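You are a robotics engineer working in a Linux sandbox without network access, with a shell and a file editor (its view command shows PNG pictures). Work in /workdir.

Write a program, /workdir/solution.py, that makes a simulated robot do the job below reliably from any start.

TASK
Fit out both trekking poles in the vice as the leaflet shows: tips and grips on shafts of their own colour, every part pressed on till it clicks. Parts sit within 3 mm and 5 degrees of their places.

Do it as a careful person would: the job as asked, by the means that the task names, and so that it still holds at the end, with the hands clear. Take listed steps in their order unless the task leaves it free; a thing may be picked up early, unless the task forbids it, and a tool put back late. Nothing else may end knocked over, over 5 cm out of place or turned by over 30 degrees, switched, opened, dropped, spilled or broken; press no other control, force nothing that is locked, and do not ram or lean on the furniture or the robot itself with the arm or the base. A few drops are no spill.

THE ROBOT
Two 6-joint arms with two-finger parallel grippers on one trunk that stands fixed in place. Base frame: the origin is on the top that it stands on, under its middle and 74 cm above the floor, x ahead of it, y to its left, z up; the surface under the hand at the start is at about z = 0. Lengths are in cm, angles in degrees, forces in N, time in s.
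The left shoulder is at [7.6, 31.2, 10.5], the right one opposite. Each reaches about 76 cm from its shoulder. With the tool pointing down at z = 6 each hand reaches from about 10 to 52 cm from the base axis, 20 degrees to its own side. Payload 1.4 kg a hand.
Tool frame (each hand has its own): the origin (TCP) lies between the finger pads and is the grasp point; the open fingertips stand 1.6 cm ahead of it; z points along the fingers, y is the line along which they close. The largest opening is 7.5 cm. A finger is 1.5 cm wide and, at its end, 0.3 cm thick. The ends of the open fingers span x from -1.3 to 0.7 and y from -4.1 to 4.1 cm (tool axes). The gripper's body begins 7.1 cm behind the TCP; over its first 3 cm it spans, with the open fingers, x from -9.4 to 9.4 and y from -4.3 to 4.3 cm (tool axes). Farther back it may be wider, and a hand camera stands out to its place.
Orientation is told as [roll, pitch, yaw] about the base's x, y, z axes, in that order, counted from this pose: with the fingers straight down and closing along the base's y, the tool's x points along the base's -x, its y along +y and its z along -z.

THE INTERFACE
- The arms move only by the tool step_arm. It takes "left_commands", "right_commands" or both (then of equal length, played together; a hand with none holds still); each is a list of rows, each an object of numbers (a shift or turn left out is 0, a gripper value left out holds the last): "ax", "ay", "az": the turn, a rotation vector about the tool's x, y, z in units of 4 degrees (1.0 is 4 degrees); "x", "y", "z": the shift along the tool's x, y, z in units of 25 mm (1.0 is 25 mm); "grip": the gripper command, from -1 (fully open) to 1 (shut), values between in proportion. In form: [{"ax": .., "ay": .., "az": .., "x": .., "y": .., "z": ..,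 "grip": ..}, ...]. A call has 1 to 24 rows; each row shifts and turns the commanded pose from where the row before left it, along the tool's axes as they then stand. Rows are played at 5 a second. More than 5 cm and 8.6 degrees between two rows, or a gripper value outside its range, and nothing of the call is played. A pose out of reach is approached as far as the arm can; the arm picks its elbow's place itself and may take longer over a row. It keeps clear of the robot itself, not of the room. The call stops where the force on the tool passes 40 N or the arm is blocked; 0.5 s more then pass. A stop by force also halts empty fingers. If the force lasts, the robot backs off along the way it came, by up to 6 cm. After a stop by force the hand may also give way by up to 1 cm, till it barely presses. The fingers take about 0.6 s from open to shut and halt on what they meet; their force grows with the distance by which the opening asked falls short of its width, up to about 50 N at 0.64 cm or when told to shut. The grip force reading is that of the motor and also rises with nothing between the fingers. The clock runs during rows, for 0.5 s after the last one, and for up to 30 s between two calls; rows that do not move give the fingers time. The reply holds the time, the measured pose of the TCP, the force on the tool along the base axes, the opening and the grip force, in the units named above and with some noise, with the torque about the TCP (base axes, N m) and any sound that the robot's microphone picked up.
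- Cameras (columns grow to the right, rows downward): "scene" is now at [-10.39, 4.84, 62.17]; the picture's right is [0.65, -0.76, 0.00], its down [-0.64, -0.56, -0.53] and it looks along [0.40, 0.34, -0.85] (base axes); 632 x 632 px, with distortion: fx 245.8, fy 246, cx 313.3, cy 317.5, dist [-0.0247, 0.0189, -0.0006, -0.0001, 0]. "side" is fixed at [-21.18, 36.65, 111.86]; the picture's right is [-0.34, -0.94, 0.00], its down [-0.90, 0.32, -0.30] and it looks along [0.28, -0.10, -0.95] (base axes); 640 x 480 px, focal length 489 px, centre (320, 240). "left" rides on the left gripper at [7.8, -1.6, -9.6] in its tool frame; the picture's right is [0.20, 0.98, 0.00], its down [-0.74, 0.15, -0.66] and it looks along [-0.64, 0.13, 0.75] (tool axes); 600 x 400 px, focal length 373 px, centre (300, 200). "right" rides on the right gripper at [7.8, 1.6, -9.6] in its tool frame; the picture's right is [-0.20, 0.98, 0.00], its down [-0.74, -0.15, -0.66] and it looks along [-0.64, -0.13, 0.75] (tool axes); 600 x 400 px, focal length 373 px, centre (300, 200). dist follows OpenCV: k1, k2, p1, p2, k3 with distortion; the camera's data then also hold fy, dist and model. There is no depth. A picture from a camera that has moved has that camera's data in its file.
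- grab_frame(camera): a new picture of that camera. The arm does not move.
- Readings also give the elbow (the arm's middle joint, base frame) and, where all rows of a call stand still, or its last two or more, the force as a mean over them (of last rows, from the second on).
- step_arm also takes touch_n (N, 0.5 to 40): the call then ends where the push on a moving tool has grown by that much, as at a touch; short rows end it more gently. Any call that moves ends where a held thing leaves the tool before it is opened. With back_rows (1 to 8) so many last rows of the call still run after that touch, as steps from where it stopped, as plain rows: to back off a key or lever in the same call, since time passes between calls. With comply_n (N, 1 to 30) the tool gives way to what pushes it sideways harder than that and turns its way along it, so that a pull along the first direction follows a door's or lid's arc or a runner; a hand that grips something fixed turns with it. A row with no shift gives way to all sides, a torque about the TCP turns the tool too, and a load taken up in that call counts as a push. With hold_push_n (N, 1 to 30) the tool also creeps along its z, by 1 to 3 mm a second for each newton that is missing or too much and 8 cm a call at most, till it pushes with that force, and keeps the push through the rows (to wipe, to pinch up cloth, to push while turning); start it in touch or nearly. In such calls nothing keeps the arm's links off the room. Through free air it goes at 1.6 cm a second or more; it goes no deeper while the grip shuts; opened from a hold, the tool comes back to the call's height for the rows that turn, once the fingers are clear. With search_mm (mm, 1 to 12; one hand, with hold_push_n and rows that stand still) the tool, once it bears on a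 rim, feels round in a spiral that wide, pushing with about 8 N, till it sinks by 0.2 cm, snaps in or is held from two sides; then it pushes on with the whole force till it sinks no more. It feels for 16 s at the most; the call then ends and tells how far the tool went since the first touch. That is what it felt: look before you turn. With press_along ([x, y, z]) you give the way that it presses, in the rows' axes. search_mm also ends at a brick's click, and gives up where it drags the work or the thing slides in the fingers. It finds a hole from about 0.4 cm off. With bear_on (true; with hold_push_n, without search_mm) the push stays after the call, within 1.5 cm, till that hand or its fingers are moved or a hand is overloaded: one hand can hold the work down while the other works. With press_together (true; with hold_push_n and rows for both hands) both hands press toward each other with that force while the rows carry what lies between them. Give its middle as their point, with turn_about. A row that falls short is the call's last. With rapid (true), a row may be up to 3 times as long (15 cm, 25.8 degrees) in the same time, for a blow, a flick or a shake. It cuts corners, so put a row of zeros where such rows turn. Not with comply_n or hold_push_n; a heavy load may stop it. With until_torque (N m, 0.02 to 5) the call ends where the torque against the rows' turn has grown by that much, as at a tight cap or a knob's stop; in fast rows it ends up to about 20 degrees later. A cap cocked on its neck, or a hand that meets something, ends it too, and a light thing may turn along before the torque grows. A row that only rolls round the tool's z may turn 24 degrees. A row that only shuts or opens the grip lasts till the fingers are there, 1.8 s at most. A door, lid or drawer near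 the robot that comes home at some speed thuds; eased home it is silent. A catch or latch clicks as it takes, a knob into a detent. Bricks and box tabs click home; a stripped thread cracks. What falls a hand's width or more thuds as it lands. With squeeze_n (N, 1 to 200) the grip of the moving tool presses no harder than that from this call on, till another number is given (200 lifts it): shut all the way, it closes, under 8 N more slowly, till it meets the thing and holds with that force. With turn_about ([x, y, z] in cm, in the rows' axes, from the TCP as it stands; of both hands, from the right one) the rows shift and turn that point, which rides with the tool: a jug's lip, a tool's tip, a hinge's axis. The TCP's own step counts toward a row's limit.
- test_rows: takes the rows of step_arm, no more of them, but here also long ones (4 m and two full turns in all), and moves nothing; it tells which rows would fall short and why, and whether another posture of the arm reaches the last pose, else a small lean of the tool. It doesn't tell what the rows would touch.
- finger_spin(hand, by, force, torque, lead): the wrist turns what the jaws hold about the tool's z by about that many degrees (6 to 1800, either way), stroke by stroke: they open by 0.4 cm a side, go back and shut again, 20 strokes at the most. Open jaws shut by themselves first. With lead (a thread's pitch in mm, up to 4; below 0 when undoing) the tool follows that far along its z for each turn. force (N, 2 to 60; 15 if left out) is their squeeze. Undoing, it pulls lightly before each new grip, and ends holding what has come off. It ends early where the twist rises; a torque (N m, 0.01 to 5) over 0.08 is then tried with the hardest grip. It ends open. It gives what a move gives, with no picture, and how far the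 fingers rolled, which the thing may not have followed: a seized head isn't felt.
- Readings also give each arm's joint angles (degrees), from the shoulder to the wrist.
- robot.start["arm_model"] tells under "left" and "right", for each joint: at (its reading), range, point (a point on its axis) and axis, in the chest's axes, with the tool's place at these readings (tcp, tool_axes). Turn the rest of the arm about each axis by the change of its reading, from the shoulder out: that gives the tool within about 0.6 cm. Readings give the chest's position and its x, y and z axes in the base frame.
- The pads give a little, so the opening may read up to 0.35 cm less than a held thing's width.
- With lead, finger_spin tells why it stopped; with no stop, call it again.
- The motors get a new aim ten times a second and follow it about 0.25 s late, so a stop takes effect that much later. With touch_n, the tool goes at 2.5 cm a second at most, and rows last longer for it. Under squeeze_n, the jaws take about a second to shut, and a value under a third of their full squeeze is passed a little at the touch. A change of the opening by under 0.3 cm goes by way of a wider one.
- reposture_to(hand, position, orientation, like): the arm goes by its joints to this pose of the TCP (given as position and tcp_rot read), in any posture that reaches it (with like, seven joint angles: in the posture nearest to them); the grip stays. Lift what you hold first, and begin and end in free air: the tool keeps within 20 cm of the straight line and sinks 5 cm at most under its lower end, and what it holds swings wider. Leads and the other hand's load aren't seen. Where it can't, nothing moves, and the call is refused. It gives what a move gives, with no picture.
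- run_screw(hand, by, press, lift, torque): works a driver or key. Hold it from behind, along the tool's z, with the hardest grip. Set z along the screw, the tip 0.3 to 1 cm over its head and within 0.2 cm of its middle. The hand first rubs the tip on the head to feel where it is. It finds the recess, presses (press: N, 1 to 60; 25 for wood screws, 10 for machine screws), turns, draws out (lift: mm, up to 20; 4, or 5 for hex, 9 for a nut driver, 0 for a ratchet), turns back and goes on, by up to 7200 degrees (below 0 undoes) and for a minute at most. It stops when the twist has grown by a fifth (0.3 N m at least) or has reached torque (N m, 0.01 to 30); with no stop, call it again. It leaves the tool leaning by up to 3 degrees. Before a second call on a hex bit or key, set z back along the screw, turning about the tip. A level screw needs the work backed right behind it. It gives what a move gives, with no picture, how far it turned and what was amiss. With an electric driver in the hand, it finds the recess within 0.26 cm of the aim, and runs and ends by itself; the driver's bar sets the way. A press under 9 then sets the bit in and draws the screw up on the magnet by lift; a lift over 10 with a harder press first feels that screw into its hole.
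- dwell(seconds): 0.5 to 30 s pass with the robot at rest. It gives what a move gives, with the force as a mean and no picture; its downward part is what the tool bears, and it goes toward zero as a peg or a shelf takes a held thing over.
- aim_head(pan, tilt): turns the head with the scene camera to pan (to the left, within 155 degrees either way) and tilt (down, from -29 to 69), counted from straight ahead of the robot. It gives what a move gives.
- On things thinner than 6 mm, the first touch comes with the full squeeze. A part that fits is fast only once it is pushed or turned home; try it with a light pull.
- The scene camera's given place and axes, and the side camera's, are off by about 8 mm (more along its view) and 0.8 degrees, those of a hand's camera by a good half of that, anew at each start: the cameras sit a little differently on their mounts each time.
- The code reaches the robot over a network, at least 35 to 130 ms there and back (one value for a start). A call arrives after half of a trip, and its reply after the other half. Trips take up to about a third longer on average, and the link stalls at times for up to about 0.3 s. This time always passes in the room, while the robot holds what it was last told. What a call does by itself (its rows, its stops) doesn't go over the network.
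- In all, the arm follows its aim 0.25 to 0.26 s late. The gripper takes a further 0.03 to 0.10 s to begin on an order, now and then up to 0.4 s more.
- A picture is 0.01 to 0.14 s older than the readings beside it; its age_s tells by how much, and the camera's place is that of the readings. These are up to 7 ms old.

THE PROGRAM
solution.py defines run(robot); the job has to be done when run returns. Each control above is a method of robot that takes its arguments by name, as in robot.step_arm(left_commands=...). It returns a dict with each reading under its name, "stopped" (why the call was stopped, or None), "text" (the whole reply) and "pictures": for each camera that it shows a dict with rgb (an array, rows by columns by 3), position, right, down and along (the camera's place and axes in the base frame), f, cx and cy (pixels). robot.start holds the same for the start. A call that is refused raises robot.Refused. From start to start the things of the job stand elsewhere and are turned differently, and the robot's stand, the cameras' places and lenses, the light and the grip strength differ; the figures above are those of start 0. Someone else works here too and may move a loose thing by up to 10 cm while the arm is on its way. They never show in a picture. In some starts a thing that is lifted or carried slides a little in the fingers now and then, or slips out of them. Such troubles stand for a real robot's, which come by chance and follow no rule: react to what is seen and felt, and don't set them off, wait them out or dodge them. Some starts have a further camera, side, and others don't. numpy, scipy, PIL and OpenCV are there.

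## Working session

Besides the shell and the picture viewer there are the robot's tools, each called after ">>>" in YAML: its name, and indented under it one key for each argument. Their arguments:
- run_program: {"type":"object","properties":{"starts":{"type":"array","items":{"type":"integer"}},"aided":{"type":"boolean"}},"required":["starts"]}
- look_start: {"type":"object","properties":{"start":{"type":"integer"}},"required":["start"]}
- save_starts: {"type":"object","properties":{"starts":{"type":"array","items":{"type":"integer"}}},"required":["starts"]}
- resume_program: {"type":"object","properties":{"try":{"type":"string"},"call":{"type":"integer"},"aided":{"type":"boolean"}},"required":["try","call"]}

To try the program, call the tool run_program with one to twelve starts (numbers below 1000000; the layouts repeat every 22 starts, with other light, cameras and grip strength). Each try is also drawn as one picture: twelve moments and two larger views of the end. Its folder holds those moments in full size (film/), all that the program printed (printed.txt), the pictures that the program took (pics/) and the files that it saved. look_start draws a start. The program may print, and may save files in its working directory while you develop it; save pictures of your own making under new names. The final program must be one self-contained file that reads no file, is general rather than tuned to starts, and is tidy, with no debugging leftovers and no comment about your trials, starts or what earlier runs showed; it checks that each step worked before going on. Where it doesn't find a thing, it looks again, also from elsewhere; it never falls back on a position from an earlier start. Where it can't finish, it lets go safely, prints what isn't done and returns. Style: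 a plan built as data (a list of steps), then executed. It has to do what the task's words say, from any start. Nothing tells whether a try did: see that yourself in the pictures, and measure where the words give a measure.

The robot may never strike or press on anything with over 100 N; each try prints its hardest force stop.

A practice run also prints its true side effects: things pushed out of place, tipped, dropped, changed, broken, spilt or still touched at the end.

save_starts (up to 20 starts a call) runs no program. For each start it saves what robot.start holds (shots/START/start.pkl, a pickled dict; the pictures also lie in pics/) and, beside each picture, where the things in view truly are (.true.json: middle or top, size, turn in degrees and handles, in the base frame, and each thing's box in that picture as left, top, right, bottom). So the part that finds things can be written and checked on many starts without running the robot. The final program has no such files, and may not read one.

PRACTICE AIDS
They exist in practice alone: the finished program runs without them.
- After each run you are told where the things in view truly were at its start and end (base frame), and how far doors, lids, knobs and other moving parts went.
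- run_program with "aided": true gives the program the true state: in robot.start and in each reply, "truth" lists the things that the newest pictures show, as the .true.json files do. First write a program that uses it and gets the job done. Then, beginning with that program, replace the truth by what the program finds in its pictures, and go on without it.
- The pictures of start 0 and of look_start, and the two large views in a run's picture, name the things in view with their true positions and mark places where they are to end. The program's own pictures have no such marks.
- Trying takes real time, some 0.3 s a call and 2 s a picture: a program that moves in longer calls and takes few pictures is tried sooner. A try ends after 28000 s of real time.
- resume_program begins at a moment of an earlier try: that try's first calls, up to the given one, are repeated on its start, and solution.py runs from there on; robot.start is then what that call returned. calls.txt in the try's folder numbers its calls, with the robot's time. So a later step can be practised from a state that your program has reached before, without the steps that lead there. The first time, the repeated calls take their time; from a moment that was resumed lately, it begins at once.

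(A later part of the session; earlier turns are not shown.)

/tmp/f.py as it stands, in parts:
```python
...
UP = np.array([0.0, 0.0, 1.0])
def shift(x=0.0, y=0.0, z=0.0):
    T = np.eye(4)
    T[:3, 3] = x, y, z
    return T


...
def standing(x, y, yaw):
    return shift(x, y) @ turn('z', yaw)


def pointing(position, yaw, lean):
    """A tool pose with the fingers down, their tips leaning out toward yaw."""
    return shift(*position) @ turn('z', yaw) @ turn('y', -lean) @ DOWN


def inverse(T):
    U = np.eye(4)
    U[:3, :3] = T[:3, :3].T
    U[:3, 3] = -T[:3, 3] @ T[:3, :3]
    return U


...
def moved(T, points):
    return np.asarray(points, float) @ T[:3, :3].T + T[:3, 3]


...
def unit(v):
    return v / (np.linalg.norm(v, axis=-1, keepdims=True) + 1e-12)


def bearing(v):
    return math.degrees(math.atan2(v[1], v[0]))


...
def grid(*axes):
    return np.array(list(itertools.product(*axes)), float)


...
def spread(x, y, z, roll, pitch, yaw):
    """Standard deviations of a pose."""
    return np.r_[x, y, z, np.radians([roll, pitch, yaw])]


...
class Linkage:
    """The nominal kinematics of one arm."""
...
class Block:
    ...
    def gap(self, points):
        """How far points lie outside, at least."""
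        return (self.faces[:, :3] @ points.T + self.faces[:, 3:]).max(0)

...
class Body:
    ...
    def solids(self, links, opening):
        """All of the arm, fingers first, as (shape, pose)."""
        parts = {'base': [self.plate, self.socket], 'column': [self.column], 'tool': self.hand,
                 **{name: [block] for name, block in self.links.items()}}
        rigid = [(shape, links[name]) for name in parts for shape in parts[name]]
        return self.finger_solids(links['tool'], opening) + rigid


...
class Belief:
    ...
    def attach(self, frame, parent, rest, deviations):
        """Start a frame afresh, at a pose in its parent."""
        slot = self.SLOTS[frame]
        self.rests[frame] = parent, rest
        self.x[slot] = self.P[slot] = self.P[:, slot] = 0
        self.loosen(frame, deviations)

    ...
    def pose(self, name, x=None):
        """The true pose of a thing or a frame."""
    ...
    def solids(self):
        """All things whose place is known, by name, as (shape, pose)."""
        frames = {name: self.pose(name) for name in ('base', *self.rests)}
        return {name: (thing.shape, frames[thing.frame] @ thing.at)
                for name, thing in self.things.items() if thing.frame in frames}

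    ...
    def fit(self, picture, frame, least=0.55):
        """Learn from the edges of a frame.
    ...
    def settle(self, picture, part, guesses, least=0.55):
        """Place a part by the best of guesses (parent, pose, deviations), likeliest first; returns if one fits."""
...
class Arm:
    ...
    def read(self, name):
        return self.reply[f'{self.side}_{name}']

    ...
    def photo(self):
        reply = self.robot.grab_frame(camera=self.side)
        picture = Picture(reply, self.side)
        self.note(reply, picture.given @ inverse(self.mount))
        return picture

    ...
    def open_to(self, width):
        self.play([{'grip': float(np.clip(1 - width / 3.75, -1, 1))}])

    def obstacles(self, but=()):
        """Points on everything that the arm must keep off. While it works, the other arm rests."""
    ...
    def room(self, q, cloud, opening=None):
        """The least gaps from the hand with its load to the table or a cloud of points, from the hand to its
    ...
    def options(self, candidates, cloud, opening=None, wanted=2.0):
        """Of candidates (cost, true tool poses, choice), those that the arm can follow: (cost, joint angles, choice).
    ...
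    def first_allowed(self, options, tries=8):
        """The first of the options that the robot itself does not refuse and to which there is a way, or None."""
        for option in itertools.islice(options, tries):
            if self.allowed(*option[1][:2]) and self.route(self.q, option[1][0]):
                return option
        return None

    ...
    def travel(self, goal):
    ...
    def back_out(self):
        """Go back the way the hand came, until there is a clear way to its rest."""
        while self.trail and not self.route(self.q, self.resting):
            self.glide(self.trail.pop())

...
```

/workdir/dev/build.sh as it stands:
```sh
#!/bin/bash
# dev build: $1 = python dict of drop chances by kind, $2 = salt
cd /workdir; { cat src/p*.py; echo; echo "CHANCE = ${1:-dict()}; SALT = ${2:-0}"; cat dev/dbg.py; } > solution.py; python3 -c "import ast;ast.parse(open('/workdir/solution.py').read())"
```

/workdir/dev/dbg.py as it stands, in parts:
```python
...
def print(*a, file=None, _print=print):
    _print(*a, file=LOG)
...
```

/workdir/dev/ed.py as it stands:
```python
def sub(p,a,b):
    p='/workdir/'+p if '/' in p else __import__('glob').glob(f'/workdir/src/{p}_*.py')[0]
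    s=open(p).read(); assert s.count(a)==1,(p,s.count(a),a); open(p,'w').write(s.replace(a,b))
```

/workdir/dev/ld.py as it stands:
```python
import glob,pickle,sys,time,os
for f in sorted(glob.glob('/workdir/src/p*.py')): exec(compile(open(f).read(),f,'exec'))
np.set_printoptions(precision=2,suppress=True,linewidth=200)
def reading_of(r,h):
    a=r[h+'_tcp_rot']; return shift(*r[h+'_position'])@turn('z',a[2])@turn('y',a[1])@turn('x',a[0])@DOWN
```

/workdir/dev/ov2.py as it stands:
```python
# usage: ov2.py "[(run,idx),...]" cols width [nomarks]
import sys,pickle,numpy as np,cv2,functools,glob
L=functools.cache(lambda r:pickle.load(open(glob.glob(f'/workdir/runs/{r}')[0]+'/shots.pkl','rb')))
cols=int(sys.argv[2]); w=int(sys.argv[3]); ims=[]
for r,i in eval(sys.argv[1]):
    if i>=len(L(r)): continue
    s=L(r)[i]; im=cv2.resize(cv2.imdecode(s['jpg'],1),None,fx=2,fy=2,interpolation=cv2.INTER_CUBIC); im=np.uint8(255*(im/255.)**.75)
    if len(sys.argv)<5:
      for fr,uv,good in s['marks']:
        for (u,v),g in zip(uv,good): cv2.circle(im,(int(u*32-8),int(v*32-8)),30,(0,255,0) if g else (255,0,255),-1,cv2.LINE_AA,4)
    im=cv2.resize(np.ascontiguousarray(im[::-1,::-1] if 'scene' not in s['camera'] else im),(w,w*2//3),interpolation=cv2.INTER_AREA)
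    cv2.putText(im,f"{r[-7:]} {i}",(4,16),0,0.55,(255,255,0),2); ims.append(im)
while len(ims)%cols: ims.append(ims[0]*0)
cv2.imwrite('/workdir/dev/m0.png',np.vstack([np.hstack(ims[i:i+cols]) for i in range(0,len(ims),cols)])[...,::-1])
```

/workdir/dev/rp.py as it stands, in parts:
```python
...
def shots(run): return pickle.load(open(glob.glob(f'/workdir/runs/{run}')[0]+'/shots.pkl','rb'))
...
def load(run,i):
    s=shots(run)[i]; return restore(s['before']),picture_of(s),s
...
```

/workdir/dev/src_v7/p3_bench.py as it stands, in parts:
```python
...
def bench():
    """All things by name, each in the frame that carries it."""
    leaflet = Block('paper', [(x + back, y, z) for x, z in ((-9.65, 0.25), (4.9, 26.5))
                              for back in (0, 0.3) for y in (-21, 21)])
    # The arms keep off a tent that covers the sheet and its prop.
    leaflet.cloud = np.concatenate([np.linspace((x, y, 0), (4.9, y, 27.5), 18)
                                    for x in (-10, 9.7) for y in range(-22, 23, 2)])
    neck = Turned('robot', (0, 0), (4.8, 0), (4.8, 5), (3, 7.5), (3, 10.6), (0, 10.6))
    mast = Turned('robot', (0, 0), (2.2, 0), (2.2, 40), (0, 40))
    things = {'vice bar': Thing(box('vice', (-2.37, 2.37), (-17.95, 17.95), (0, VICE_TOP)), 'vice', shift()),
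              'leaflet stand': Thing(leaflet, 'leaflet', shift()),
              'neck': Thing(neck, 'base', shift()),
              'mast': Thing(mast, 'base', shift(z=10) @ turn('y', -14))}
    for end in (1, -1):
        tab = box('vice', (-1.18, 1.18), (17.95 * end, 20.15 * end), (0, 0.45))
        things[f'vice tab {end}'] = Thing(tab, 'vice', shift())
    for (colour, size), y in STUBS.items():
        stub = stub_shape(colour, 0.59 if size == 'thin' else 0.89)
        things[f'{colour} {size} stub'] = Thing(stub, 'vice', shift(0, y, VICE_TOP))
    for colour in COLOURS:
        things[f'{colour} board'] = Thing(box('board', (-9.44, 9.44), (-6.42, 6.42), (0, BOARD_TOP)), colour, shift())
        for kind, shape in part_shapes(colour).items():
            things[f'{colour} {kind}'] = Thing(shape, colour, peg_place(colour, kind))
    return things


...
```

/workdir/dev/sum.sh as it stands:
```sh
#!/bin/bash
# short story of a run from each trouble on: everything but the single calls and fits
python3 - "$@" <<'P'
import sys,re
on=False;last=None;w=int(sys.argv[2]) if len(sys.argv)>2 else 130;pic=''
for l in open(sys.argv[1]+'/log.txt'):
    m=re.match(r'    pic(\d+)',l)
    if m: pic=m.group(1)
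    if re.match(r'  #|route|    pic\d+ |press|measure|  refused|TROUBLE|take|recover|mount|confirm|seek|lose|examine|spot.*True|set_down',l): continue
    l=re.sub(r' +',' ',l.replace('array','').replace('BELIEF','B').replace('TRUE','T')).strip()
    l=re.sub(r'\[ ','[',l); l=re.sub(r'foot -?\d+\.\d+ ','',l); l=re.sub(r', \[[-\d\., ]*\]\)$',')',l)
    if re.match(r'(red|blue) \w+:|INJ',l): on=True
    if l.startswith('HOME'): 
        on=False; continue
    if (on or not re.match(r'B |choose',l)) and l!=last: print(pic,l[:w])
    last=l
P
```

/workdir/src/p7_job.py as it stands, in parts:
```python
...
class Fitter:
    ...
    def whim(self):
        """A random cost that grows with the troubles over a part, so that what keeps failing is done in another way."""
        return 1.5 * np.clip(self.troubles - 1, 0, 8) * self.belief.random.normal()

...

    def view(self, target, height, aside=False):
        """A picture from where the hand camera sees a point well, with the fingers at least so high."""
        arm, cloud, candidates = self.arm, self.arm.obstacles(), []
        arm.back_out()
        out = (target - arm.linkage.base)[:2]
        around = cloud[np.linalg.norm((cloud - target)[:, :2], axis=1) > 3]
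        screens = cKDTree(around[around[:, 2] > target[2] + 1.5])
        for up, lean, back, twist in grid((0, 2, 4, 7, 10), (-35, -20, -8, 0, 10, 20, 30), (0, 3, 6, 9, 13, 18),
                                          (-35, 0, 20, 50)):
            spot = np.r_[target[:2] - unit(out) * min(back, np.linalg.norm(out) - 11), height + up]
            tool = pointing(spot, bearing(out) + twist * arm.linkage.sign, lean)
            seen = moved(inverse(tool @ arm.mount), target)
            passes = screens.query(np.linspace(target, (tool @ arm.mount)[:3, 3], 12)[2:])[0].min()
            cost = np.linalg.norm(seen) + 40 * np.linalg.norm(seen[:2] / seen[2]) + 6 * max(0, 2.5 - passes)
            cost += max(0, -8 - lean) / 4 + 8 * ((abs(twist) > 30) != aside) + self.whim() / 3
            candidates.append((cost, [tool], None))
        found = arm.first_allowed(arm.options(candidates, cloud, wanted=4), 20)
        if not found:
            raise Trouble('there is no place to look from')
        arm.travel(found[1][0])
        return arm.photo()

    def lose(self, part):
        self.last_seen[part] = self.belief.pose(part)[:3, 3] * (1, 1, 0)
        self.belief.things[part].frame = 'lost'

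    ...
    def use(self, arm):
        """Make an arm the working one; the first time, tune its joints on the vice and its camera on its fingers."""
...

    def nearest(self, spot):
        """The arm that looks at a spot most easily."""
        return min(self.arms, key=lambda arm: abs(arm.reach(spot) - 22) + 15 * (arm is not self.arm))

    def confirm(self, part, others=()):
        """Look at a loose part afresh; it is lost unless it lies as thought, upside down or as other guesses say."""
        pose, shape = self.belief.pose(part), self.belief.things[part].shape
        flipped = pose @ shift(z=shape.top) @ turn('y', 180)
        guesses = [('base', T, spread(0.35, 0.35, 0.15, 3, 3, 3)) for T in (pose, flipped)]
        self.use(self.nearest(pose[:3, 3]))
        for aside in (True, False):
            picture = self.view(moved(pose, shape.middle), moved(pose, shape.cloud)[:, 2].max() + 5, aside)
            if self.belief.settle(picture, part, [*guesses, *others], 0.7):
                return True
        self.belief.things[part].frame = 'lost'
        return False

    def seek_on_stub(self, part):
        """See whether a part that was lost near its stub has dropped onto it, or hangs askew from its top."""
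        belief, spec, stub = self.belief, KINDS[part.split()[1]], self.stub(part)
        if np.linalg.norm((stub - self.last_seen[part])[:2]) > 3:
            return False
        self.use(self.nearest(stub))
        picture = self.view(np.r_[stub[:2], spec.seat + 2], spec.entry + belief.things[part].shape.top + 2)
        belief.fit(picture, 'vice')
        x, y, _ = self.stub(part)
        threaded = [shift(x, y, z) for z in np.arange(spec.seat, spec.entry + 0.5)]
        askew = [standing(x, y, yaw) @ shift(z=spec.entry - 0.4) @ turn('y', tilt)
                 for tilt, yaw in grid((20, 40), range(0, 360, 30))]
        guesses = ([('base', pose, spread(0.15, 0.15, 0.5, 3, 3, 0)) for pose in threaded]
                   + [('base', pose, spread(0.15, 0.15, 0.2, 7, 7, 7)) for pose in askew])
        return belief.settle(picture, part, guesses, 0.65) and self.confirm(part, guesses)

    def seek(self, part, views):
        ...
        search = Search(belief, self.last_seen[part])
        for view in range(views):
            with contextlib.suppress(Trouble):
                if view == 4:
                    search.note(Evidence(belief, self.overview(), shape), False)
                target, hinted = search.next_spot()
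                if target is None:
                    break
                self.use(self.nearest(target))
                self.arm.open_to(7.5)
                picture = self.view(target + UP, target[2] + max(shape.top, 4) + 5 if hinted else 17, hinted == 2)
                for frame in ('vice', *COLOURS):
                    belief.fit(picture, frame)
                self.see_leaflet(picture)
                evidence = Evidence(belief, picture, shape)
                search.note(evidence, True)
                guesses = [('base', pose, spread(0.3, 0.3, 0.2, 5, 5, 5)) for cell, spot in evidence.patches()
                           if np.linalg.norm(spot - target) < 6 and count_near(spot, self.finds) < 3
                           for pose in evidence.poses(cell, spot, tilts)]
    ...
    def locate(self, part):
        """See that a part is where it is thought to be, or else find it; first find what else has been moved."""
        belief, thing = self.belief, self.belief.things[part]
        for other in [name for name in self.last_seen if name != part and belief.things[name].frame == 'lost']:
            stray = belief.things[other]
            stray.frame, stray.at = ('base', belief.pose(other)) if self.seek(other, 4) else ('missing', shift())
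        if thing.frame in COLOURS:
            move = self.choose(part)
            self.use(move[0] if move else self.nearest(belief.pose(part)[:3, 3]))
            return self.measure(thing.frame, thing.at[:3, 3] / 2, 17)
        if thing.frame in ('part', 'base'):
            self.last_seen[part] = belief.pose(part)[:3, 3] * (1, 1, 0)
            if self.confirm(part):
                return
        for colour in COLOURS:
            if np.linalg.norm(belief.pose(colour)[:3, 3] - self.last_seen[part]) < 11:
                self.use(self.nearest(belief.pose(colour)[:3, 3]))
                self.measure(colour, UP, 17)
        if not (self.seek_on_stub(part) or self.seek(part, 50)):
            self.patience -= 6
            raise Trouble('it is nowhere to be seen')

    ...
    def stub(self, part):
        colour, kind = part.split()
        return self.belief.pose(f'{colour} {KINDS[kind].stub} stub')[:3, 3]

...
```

```bash
cd /workdir; grep -n -A40 "INJECTED DROP at row 0" runs/027_start61/log.txt | cut -c1-260 | head -48; grep -n -B14 "MOVED leaflet" runs/027_start59/log.txt | cut -c1-200
```

```text
1000:INJECTED DROP at row 0
1001-  #522 t=940 R 3 rows  grip -0.21 [ 15.51 -30.48  14.94] F [ 0.4 -0.7  0.8] w 4.51 0.0 {'stopped': 'the held thing left the tool (injected)', 'stops so far': '1, the hardest at 45 N'}
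1002-TROUBLE in mount it has slipped out of the fingers
1003-blue grip: it has slipped out of the fingers
1004-recover blue grip
1005-lose blue grip
1006-  #523 t=943 R 15 rows   [ 15.47 -30.57  17.68] F [ 0.4 -0.6 -0.1] w 4.51 0.0 {'stops so far': '1, the hardest at 45 N'}
1007-route [17.68 22.  ]
1008-take blue grip
1009-route [17.68 22.  ]
1010-route [17.68 22.19]
1011-route [17.68 22.19]
1012-  #525 t=947 R 6 rows   [ 16.85 -30.57  22.2 ] F [ 0.6  0.5 -0.7] w 4.51 0.1 {'stops so far': '1, the hardest at 45 N'}
1013-    pic141 vice  [-0.  0.  0. -0.  0.  0.] FAILED 0.00 n=0 
1014-    pic141 part  [0. 0. 0. 0. 0. 0.] FAILED 0.05 n=37 
1015-    pic141 part  [-1.74 -0.06 -0.83  0.69 -5.99 -0.01] ok 0.99 n=72 
1016-    pic141 shading -0.02
1017-    pic141 part  [-1.7  -0.07  0.15  0.71 -5.92 -0.01] ok 0.99 n=72 
1018-    pic141 shading -0.01
1019-    pic141 part  [-1.67 -0.08  1.13  0.74 -5.83 -0.01] ok 1.00 n=72 
1020-    pic141 shading -0.01
1021-    pic141 part  [ 3.46 -0.07  0.12  0.54 12.76 -0.19] ok 0.99 n=74 
1022-    pic141 shading -0.07
1023-    pic141 part  [ 2.78  2.51  0.08 -9.2  10.3   1.  ] ok 0.99 n=74 
1024-    pic141 shading -0.09
1025-    pic141 part  [  0.89   4.38  -0.02 -16.39   3.33   1.9 ] ok 0.99 n=74 
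1026-    pic141 shading -0.07
1027-    pic141 part  [-0.  0.  0. -0.  0.  0.] FAILED 0.12 n=56 
1028-    pic141 part  [-0.  0.  0. -0.  0.  0.] FAILED 0.00 n=30 
1029-    pic141 part  [ 0.  0.  0. -0.  0.  0.] FAILED 0.00 n=19 
1030-    pic141 part  [-0.  0.  0.  0.  0.  0.] FAILED 0.05 n=20 
1031-    pic141 part  [-0.  0.  0.  0.  0.  0.] FAILED 0.00 n=32 
1032-    pic141 part  [-0. -0.  0.  0.  0. -0.] FAILED 0.00 n=58 
1033-    pic141 part  [-1.61 -5.18 -0.32 20.39 -6.22 -2.21] ok 1.00 n=74 
1034-    pic141 shading -0.03
1035-    pic141 part  [ 0.98 -4.53 -0.14 17.57  3.61 -1.96] ok 1.00 n=74 
1036-    pic141 shading -0.01
1037-    pic141 part  [ 2.74 -2.65  0.07 10.27 10.14 -1.38] ok 1.00 n=74 
1038-    pic141 shading -0.06
1039-    pic141 part  [ 0.  0. -0. -0. -0.  0.] FAILED 0.13 n=87 
1040-    pic141 part  [ 0.  0.  0.  0.  0. -0.] FAILED 0.08 n=77 
647-  #372 t=633 R 16 rows   [ 17.57 -39.11   8.51] F [-0.3 -0.6  1.4] w 7.5 0.0 
648-    pic106 part  [ 0.27  0.14 -0.08 -0.55  0.57 -0.9 ] ok 0.98 n=161 
649-    pic106 shading 0.35
650-    pic106 part  [ 0.  0.  0.  0.  0. -0.] FAILED 0.51 n=168 
651-    BELIEF blue grip [ 19.67 -42.01   1.76] foot 1.86 tilt 91.0 TRUE ([19.9, -41.4, 1.7], 91, [-0.7, 4.1])
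652-route [8.5  5.41]
653-route [ 8.5  13.   13.   10.98]
654-choose blue grip right lean 70 hold 8.1 twist 103 roll 0
655-  #376 t=662 R 1 rows  grip -0.55 [ 17.57 -39.16   8.49] F [ 1.1 -0.4  0.6] w 5.81 0.0 
656-route [8.49 5.41]
657-  #377 t=665 R 13 rows   [ 21.06 -39.87   5.48] F [-0.3  0.5  1. ] w 5.81 0.1 
658-    pic107 part  [-0.06  0.19 -0.01  0.16  0.07 -0.03] ok 1.00 n=145 
659-  #379 t=667 R 3 rows {'touch_n': 15}  [ 21.32 -40.     3.59] F [ 2.4 -0.3 -0.3] w 5.81 0.0 
660-    pic108 part  [ 0.01  0.06 -0.02  0.23 -0.02  0.15] ok 1.00 n=156 
661:MOVED leaflet [ 39. -28. -81.] [ 39.4 -27.9 -81. ] call 381
```

```bash
cd /workdir; ls runs/027_start61 runs/027_start61/film | head -30; python3 dev/ov2.py "[('027_start61',140),('027_start61',141)]" 2 500
```

```text
runs/027_start61:
calls.txt
film
film.png
log.txt
pics
printed.txt
shots.pkl
solution.py

runs/027_start61/film:
00_0s.png
01_44s.png
02_73s.png
03_114s.png
04_168s.png
05_245s.png
06_309s.png
07_430s.png
08_595s.png
09_776s.png
10_863s.png
11_1002s.png
```

View /workdir/dev/m0.png

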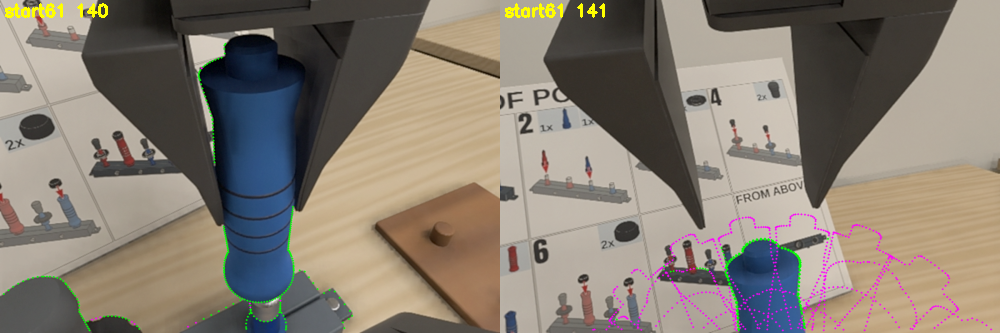

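```bash
cd /workdir; sed -n 1040,1200p runs/027_start61/log.txt | grep -v "pic141" | cut -c1-200 | head -30; sed -n 661,672p runs/027_start59/log.txt | cut -c1-200
```

```text
confirm blue grip
route [22.25 25.   22.  ]
TROUBLE in confirm there is no place to look from
TROUBLE in confirm there is no place to look from
TROUBLE in seek_on_stub there is no place to look from
TROUBLE in take there is no place to look from
TROUBLE in take there is no place to look from
blue grip: there is no place to look from
recover blue grip
  #527 t=958 R 8 rows   [ 16.98 -30.59  24.34] F [ 0.1  1.5 -2.5] w 4.51 0.1 {'stops so far': '1, the hardest at 45 N'}
route [24.34 22.  ]
take blue grip
confirm blue grip
route [24.34 22.  ]
TROUBLE in confirm there is no place to look from
TROUBLE in confirm there is no place to look from
TROUBLE in take there is no place to look from
TROUBLE in take there is no place to look from
blue grip: there is no place to look from
recover blue grip
  #528 t=961 R 8 rows   [ 16.94 -30.6   26.34] F [ 0.2 -0.7 -0.8] w 4.51 0.2 {'stops so far': '1, the hardest at 45 N'}
route [26.34 22.  ]
take blue grip
confirm blue grip
route [26.34 22.  ]
TROUBLE in confirm there is no place to look from
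TROUBLE in confirm there is no place to look from
TROUBLE in take there is no place to look from
TROUBLE in take there is no place to look from
blue grip: there is no place to look from
MOVED leaflet [ 39. -28. -81.] [ 39.4 -27.9 -81. ] call 381
  #381 t=668 R 2 rows {'touch_n': 15}  [ 21.39 -39.95   2.6 ] F [-0.2 -0.8  3.2] w 5.81 0.1 
    pic109 part  [ 0.03 -0.05 -0.01 -0.19 -0.14 -0.07] ok 1.00 n=166 
  #383 t=670 R 1 rows {'touch_n': 15}  [ 21.21 -39.94   2.38] F [-2.5 -0.8  2.5] w 5.81 0.1 
    pic110 part  [-0.    0.02 -0.   -0.   -0.05 -0.02] ok 1.00 n=166 
  #385 t=671 R 1 rows  grip 1.00 [ 21.2  -39.98   2.39] F [-0.7 -0.2  2.8] w 2.92 60.4 
  #386 t=673 R 6 rows   [ 21.2  -39.99   5.11] F [ 1.4 -0.5 -1.6] w 2.92 60.3 
    pic111 part  [-0.05  0.01 -0.    0.07  0.2   0.  ] ok 1.00 n=105 
    pic111 shading 0.26
    BELIEF blue grip [ 19.67 -42.14   4.51] foot 4.68 tilt 91.6 TRUE ([19.9, -41.3, 4.4], 91, [2.0, 6.8])
route [ 5.13 16.   16.   10.99]
set_down blue grip
```

```bash
cd /workdir; export OMP_NUM_THREADS=1; python3 - <<'EOF'
exec(open('/workdir/dev/rp.py').read())
for i in (107,108,109):
    B,pic,s=load('027_start59',i); arm=B.arms['right']; L=B.pose('leaflet'); cloud=moved(L,B.things['leaflet stand'].shape.cloud)
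    t=[t for t in s['truth'] if 'leaflet' in t['name']]
    print(i,L[:3,3],bearing(L[:3,0]),t and (t[0]['centre'],t[0]['yaw']),'q',arm.q,arm.room(arm.q,cloud))
    links=B.links('right',arm.q); print('  wrist',moved(links['tool'],np.negative(Linkage.HAND)),'fore end',moved(links['fore'],Linkage.FORE),'tcp',links['tool'][:3,3])
    print('  ',[round(shape.gap(moved(inverse(T),cloud)).min(),1) for shape,T in arm.solids(arm.q) if isinstance(shape,Block)])
EOF
dev/sum.sh runs/027_start65 130 | sed -n '/red grip: it has slipped/,$p' | head -24
```

```text
107 [ 39.12 -28.59   0.  ] 8.903859566198829 ([39.0, -28.0, 13.3], -81.0) q [ -8.95  -1.35 128.82  66.16 105.   -49.4 ] [0.89 5.   6.38 5.  ]
  wrist [ 28.52 -33.85  19.65] fore end [ 30.19 -34.13  26.85] tcp [ 21.11 -40.66   5.7 ]
   [np.float64(5.0), np.float64(3.9), np.float64(2.4), np.float64(3.7), np.float64(2.3), np.float64(0.9), np.float64(16.3), np.float64(16.8), np.float64(2.1), np.float64(3.9), np.float64(8.2), np.float64(12.8), np.float64(15.2), np.float64(6.4)]
108 [ 39.1 -28.6   0. ] 8.886247973154124 ([39.0, -28.0, 13.3], -81.0) q [ -9.14   0.76 131.29  61.1  105.02 -49.71] [0.7  5.   5.37 5.  ]
  wrist [ 28.64 -33.88  17.81] fore end [ 30.25 -34.16  25.03] tcp [ 21.34 -40.7    3.81]
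   [np.float64(4.9), np.float64(3.7), np.float64(2.3), np.float64(3.3), np.float64(2.0), np.float64(0.7), np.float64(16.3), np.float64(16.8), np.float64(1.3), np.float64(3.4), np.float64(7.3), np.float64(12.0), np.float64(15.2), np.float64(5.4)]
109 [ 39.11 -28.6    0.  ] 8.88157449490845 ([39.4, -27.9, 13.3], -81.0) q [ -8.7    2.09 132.69  58.33 105.26 -49.16] [0.69 5.   4.8  5.  ]
  wrist [ 28.7  -33.68  16.75] fore end [ 30.31 -33.95  23.97] tcp [ 21.44 -40.59   2.77]
   [np.float64(4.5), np.float64(3.5), np.float64(1.8), np.float64(2.8), np.float64(1.5), np.float64(0.7), np.float64(16.3), np.float64(16.8), np.float64(0.7), np.float64(2.9), np.float64(6.8), np.float64(11.5), np.float64(15.4), np.float64(4.8)]
85 red grip: it has slipped out of the fingers
86 next [16.69 -13.55 0. ] 0
88 patches []
88 next [9.2 -13.87 0. ] 0
90 patches [([16.37, -15.92, 3.2 ])]
90 next [16.37 -15.92 3.2 ] 1
92 patches []
92 next [16.37 -15.92 3.2 ] 2
94 patches []
94 overview
95 patches [([13.45, -17.17, 1.96])]
95 next [13.45 -17.17 1.96] 1
97 patches [([20.74, -13.67, 0. ])]
97 next [20.74 -13.67 0. ] 1
99 patches []
99 next [20.74 -13.67 0. ] 2
101 patches []
101 next [13.45 -17.17 1.96] 2
103 patches [([20.76, -13.41, 0. ])]
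103 next [8.18 -18.86 0. ] 0
105 patches [([13.75, -16.52, 3.2 ])]
105 next [0.93 -17.58 0. ] 0
107 patches [([13.26, -13.37, 0. ])]
107 next [13.26 -13.37 0. ] 1
```

```bash
cd /workdir; export OMP_NUM_THREADS=1; grep -n -E "BELIEF red grip|refused|shove|no hand|nowhere|^confirm" runs/027_start65/log.txt | cut -c1-190 | awk -F: '{k=$2$3} k!=p{print} {p=k}' | head -30; python3 - <<'EOF'
import pickle
S=pickle.load(open('/workdir/runs/027_start65/shots.pkl','rb'))
last=None
for i,s in enumerate(S):
    t=[(t['centre'],t['yaw']) for t in s['truth'] or () if 'red pole grip' in t['name']]
    if i>84 and t and t!=last: print(i,t,s['camera']); last=t
print(len(S))
EOF
```

```text
145:  refused: ould meet the robot's body; short by 1.8 cm and 0.0 degrees; no clear posture reaches the last pose from here)
518:    BELIEF red grip [33.04  9.92 10.09] foot 4.14 tilt 0.5 TRUE ([32.6, 9.8, 10.1], 0, [4.2, 16.1])
741:confirm red grip
749:    BELIEF red grip [ 11.33 -17.14   3.31] foot 4.88 tilt 105.3 TRUE ([11.1, -17.3, 3.7], 116, [-0.8, 8.2])
750:  refused: uld meet the robot's body; short by 2.0 cm and 23.0 degrees; no clear posture reaches the last pose from here)
753:  refused: ould meet the robot's body; short by 2.9 cm and 0.0 degrees; no clear posture reaches the last pose from here)
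756:  refused: uld meet the robot's body; short by 1.7 cm and 18.0 degrees; no clear posture reaches the last pose from here)
759:  refused: ould meet the robot's body; short by 2.2 cm and 5.0 degrees; no clear posture reaches the last pose from here)
762:  refused: ould meet the robot's body; short by 2.0 cm and 4.0 degrees; no clear posture reaches the last pose from here)
765:  refused: ould meet the robot's body; short by 2.9 cm and 0.0 degrees; no clear posture reaches the last pose from here)
768:  refused: ould meet the robot's body; short by 1.9 cm and 0.0 degrees; no clear posture reaches the last pose from here)
776:  refused: m would meet the other arm; short by 4.5 cm and 4.0 degrees; no clear posture reaches the last pose from here)
779:  refused: ould meet the robot's body; short by 0.4 cm and 1.0 degrees; no clear posture reaches the last pose from here)
780:  refused: uld meet the robot's body; short by 2.7 cm and 14.0 degrees; no clear posture reaches the last pose from here)
783:  refused: uld meet the robot's body; short by 2.6 cm and 12.0 degrees; no clear posture reaches the last pose from here)
786:  refused: ould meet the robot's body; short by 3.0 cm and 0.0 degrees; no clear posture reaches the last pose from here)
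792:  refused:  would meet the other arm; short by 3.8 cm and 17.0 degrees; no clear posture reaches the last pose from here)
795:  refused: ould meet the robot's body; short by 1.9 cm and 4.0 degrees; no clear posture reaches the last pose from here)
798:  refused: m would meet the other arm; short by 0.6 cm and 2.0 degrees; no clear posture reaches the last pose from here)
801:  refused: ould meet the robot's body; short by 3.0 cm and 0.0 degrees; no clear posture reaches the last pose from here)
804:  refused: ould meet the robot's body; short by 1.2 cm and 8.0 degrees; no clear posture reaches the last pose from here)
807:  refused: m would meet the other arm; short by 2.0 cm and 7.0 degrees; no clear posture reaches the last pose from here)
810:  refused: ould meet the robot's body; short by 1.8 cm and 0.0 degrees; no clear posture reaches the last pose from here)
813:  refused: uld meet the robot's body; short by 1.7 cm and 17.0 degrees; no clear posture reaches the last pose from here)
816:  refused: uld meet the robot's body; short by 1.9 cm and 23.0 degrees; no clear posture reaches the last pose from here)
819:  refused: m would meet the other arm; short by 1.6 cm and 6.0 degrees; no clear posture reaches the last pose from here)
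822:  refused: ould meet the robot's body; short by 1.5 cm and 3.0 degrees; no clear posture reaches the last pose from here)
825:  refused: ould meet the robot's body; short by 1.7 cm and 0.0 degrees; no clear posture reaches the last pose from here)
828:  refused: ould meet the robot's body; short by 2.8 cm and 0.0 degrees; no clear posture reaches the last pose from here)
831:  refused: ould meet the robot's body; short by 2.0 cm and 0.0 degrees; no clear posture reaches the last pose from here)
85 [([32.6, 9.8, 10.1], -76.0)] right camera
86 [([11.1, -17.3, 3.7], -87.0)] right camera
114 [([6.1, -17.6, 1.7], -81.0)] right camera
404
```

```bash
cd /workdir; export OMP_NUM_THREADS=1; grep -n -E "BELIEF red grip|shove|no hand|nowhere|^confirm|^choose" runs/027_start65/log.txt | cut -c1-150 | tail -14; python3 - <<'EOF'
import pickle
S=pickle.load(open('/workdir/runs/027_start65/shots.pkl','rb'))
print([(i,s['camera'][0]) for i,s in enumerate(S) if i>84 and any(m[0]=='part' for m in s['marks'])][:40])
EOF
python3 dev/ov2.py "[('027_start65',i) for i in (88,90,95,97,103,105,111,116,118)]" 3 400 x
```

```text
1930:red grip: it is nowhere to be seen
2693:TROUBLE in take it is nowhere to be seen
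2694:TROUBLE in take it is nowhere to be seen
2695:red grip: it is nowhere to be seen
2770:confirm red grip
2778:    BELIEF red grip [  6.48 -17.55   1.76] foot 1.48 tilt 87.3 TRUE ([6.1, -17.6, 1.7], 91, [-0.9, 4.4])
3404:shove red grip
3413:TROUBLE in take no hand could get at it
3414:TROUBLE in take no hand could get at it
3415:red grip: no hand could get at it
4157:TROUBLE in take it is nowhere to be seen
4158:TROUBLE in take it is nowhere to be seen
4159:red grip: it is nowhere to be seen
4160:Could not fit the red grip: it is nowhere to be seen.
[(85, 'r'), (86, 'r'), (109, 'r'), (111, 'r'), (112, 'r'), (113, 'r'), (117, 'r'), (124, 'r'), (210, 'r'), (217, 'r'), (309, 'r'), (310, 'r'), (314, 'r'), (321, 'r')]
```

View /workdir/dev/m0.png

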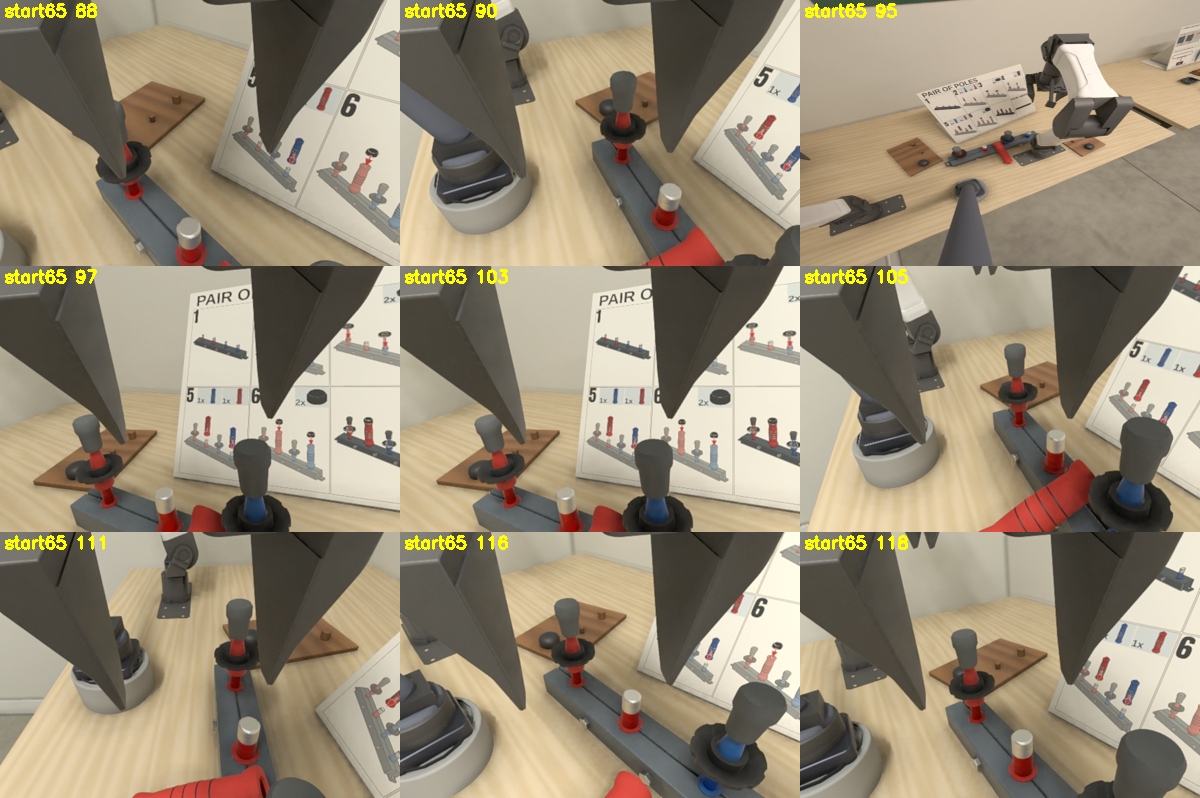

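```bash
cd /workdir; export OMP_NUM_THREADS=1; python3 - <<'EOF'
exec(open('dev/ed.py').read())
s=open('src/p7_job.py').read()
a=s.index('    def view(self, target, height, aside=False):'); b=s.index('    def lose(self, part):')
s=s[:a]+'''    def viewpoints(self, arm, target, height, aside=False):
        """Options for a hand camera to see a point well, with the fingers at least so high."""
        cloud, out, candidates = arm.obstacles(), (target - arm.linkage.base)[:2], []
        around = cloud[np.linalg.norm((cloud - target)[:, :2], axis=1) > 3]
        screens = cKDTree(around[around[:, 2] > target[2] + 1.5])
        for up, lean, back, twist in grid((0, 2, 4, 7, 10), (-35, -20, -8, 0, 10, 20, 30), (0, 3, 6, 9, 13, 18),
                                          (-35, 0, 20, 50)):
            spot = np.r_[target[:2] - unit(out) * min(back, np.linalg.norm(out) - 11), height + up]
            tool = pointing(spot, bearing(out) + twist * arm.linkage.sign, lean)
            seen = moved(inverse(tool @ arm.mount), target)
            passes = screens.query(np.linspace(target, (tool @ arm.mount)[:3, 3], 12)[2:])[0].min()
            cost = np.linalg.norm(seen) + 40 * np.linalg.norm(seen[:2] / seen[2]) + 6 * max(0, 2.5 - passes)
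            cost += max(0, -8 - lean) / 4 + 8 * ((abs(twist) > 30) != aside) + self.whim() / 3
            candidates.append((cost, [tool], None))
        return arm.options(candidates, cloud, wanted=4)

    def viewer(self, target, height):
        """The arm that looks at a point most easily."""
        cost = lambda arm: next(self.viewpoints(arm, target, height), (999,))[0] + 15 * (arm is not self.arm)
        return min(self.arms, key=cost)

    def view(self, target, height, aside=False):
        """A picture of a point by the working hand's camera, from the best place that it can get to."""
        self.arm.back_out()
        found = self.arm.first_allowed(self.viewpoints(self.arm, target, height, aside), 20)
        if found:
            self.arm.travel(found[1][0])
        return self.arm.photo()

'''+s[b:]
a=s.index('    def nearest(self, spot):'); b=s.index('    def confirm(self')
s=s[:a]+s[b:]
open('src/p7_job.py','w').write(s)
sub('p7',"""        self.use(self.nearest(pose[:3, 3]))
        for aside in (True, False):
            picture = self.view(moved(pose, shape.middle), moved(pose, shape.cloud)[:, 2].max() + 5, aside)
            if self.belief.settle(picture, part, [*guesses, *others], 0.7):""","""        middle, height = moved(pose, shape.middle), min(moved(pose, shape.cloud)[:, 2].max() + 5, 15)
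        self.use(self.viewer(middle, height))
        for aside in (True, False):
            if self.belief.settle(self.view(middle, height, aside), part, [*guesses, *others], 0.7):""")
sub('p7',"""        self.use(self.nearest(stub))
        picture = self.view(np.r_[stub[:2], spec.seat + 2], spec.entry + belief.things[part].shape.top + 2)
        belief.fit(picture, 'vice')""","""        if np.linalg.norm((stub - self.arm.tool()[:3, 3])[:2]) > 5:
            target, height = np.r_[stub[:2], spec.seat + 2], spec.entry + belief.things[part].shape.top + 2
            self.use(self.viewer(target, height))
            picture = self.view(target, height)
        else:
            picture = self.arm.photo()
        belief.fit(picture, 'vice')""")
sub('p7',"""                self.use(self.nearest(target))
                self.arm.open_to(7.5)
                picture = self.view(target + UP, target[2] + max(shape.top, 4) + 5 if hinted else 17, hinted == 2)""","""                height = target[2] + max(shape.top, 4) + 5 if hinted else 17
                self.use(self.viewer(target + UP, height))
                self.arm.open_to(7.5)
                picture = self.view(target + UP, height, hinted == 2)""")
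sub('p7',"self.use(move[0] if move else self.nearest(belief.pose(part)[:3, 3]))","self.use(move[0] if move else self.viewer(belief.pose(part)[:3, 3], 17))")
sub('p7',"self.use(self.nearest(belief.pose(colour)[:3, 3]))","self.use(self.viewer(belief.pose(colour)[:3, 3], 17))")
sub('p3',"""np.linspace((x, y, 0), (4.9, y, 27.5), 18)
                                    for x in (-10, 9.7) for y in range(-22, 23, 2)""","""np.linspace((x, y, 0), (4.5, y, 28), 18)
                                    for x in (-10.8, 9.7) for y in range(-22, 23, 2)""")
EOF
cat > dev/t_v.py <<'EOF'
exec(open('/workdir/dev/rp.py').read())
def fitter(B):
    f=Fitter.__new__(Fitter); f.belief=B; f.arms=list(B.arms.values()); f.arm=f.arms[1]; f.troubles=0
    for arm in f.arms:
        cloud=arm.obstacles(); poses=[standing(*arm.linkage.base[:2],yaw*arm.linkage.sign)@pointing((19,0,22),0,15) for yaw in (55,40,25,10,0)]
        arm.resting=max(map(arm.linkage.joints,poses),key=lambda q:min(4,*arm.room(q,cloud)[::2]))
    return f
def show(f,t,h):
    for arm in f.arms:
        t0=time.time(); o=next(f.viewpoints(arm,np.array(t,float),h),None)
        if o:
            T=f.belief.tool(arm.side,o[1][0],f.belief.x); s=moved(inverse(T@arm.mount),t); print(' ',t,h,arm.side,'cost %.0f'%o[0],T[:3,3],'px',s[:2]/s[2]*373,'d %.0f'%np.linalg.norm(s),'%.1fs'%(time.time()-t0))
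        else: print(' ',t,h,arm.side,None)
B,pic,s=load('027_start61',141); f=fitter(B); part='blue grip'
B.attach('part','base',shift(*f.stub(part)[:2],6.4),spread(.1,.1,.1,1,1,1)); B.things[part].frame='part'
show(f,(16.4,-30.3,12.4),15)
B,pic,s=load('027_start65',116); f=fitter(B)
for t in ((6,-17.6,1),(11,-17,1),(10,-8,1),(22,-20,1),(0,-45,1),(14,-42,1)): show(f,t,17)
EOF
python3 dev/t_v.py
```

```text
  (16.4, -30.3, 12.4) 15 left cost 38 [ 14.19 -17.49  19.  ] px [-23.29 -34.33] d 27 0.5s
  (16.4, -30.3, 12.4) 15 right cost 51 [ 16.99 -30.32  15.  ] px [ -9.82 -81.52] d 14 1.3s
  (6, -17.6, 1) 17 left cost 41 [ 6.  -8.6 17. ] px [-16.23 -91.57] d 30 0.5s
  (6, -17.6, 1) 17 right cost 53 [  6. -19.  17.] px [ -15.9 -235.1] d 26 0.7s
  (11, -17, 1) 17 left cost 41 [ 9.1  0.9 17. ] px [-31.7  -17.71] d 37 0.5s
  (11, -17, 1) 17 right cost 61 [  9.95 -19.73  19.  ] px [  -7.85 -293.76] d 27 0.9s
  (10, -8, 1) 17 left cost 38 [ 8.64  4.93 17.  ] px [-30.46 -14.44] d 33 0.5s
  (10, -8, 1) 17 right cost 43 [  8.93 -13.9   17.  ] px [   7.56 -124.58] d 29 0.5s
  (22, -20, 1) 17 left cost 42 [18.04 -7.62 17.  ] px [-23.91 -54.9 ] d 33 0.5s
  (22, -20, 1) 17 right cost 60 [ 22. -20.  17.] px [ -10.57 -209.99] d 26 0.8s
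  (0, -45, 1) 17 left None
  (0, -45, 1) 17 right cost 48 [  1.91 -40.21  17.  ] px [  -3.12 -178.19] d 28 0.6s
  (14, -42, 1) 17 left None
  (14, -42, 1) 17 right cost 49 [ 12.1  -39.15  17.  ] px [  -8.58 -202.5 ] d 27 0.7s
```

```bash
cd /workdir; export OMP_NUM_THREADS=1; python3 - <<'EOF'
exec(open('dev/ed.py').read())
sub('p7',"""            cost = np.linalg.norm(seen) + 40 * np.linalg.norm(seen[:2] / seen[2]) + 6 * max(0, 2.5 - passes)
            cost += max(0, -8 - lean) / 4 + 8 * ((abs(twist) > 30) != aside) + self.whim() / 3
            candidates.append((cost, [tool], None))""","""            cost = np.linalg.norm(seen) + np.interp(np.linalg.norm(seen[:2] / seen[2]), (0, 0.35, 2), (0, 14, 240))
            cost += 6 * max(0, 2.5 - passes) + max(0, -8 - lean) / 4 + 8 * ((abs(twist) > 30) != aside)
            candidates.append((cost + self.whim() / 3, [tool], None))""")
EOF
python3 dev/t_v.py
```

```text
  (16.4, -30.3, 12.4) 15 left cost 38 [ 14.19 -17.49  19.  ] px [-23.29 -34.33] d 27 0.6s
  (16.4, -30.3, 12.4) 15 right cost 51 [ 16.99 -30.32  15.  ] px [ -9.82 -81.52] d 14 1.3s
  (6, -17.6, 1) 17 left cost 41 [ 6.  -8.6 17. ] px [-16.23 -91.57] d 30 0.5s
  (6, -17.6, 1) 17 right cost 80 [  6. -19.  17.] px [ -15.9 -235.1] d 26 0.7s
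  (11, -17, 1) 17 left cost 41 [ 9.1  0.9 17. ] px [-31.7  -17.71] d 37 0.5s
  (11, -17, 1) 17 right cost 85 [ 11. -17.  17.] px [ -10.57 -209.99] d 26 0.8s
  (10, -8, 1) 17 left cost 38 [ 8.64  4.93 17.  ] px [-30.46 -14.44] d 33 0.5s
  (10, -8, 1) 17 right cost 43 [  8.93 -13.9   17.  ] px [   7.56 -124.58] d 29 0.5s
  (22, -20, 1) 17 left cost 42 [18.04 -7.62 17.  ] px [-23.91 -54.9 ] d 33 0.5s
  (22, -20, 1) 17 right cost 76 [ 19.46 -21.59  17.  ] px [  13.9  -169.23] d 27 0.7s
  (0, -45, 1) 17 left None
  (0, -45, 1) 17 right cost 57 [  1.11 -42.21  17.  ] px [  -0.68 -163.38] d 27 0.6s
  (14, -42, 1) 17 left None
  (14, -42, 1) 17 right cost 68 [ 12.1  -39.15  17.  ] px [  -8.58 -202.5 ] d 27 0.6s
```

```bash
cd /workdir; rm -rf dev/src_v8; cp -r src dev/src_v8; cat src/p*.py > /tmp/f.py; python3 dev/lint.py /tmp/f.py | grep -v shadows; awk 'length>120' /tmp/f.py; grep -n "nearest" /tmp/f.py; dev/build.sh "dict(tip=.4,basket=.25,foot=.3,grip=.35,cap=.3,shove=.1,board=.05,when=[0,0,1,1,1,2,2,3])" 12; df -h /workdir | tail -1
```

```text
600:    nearest = off.argmin(0)
601:    return {name: np.float32((nearest == i) & (off[i] < (0.45 if name in COLOURS else 0.17) ** 2))
/dev/vda        252G  9.6G   72G  12% /
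```

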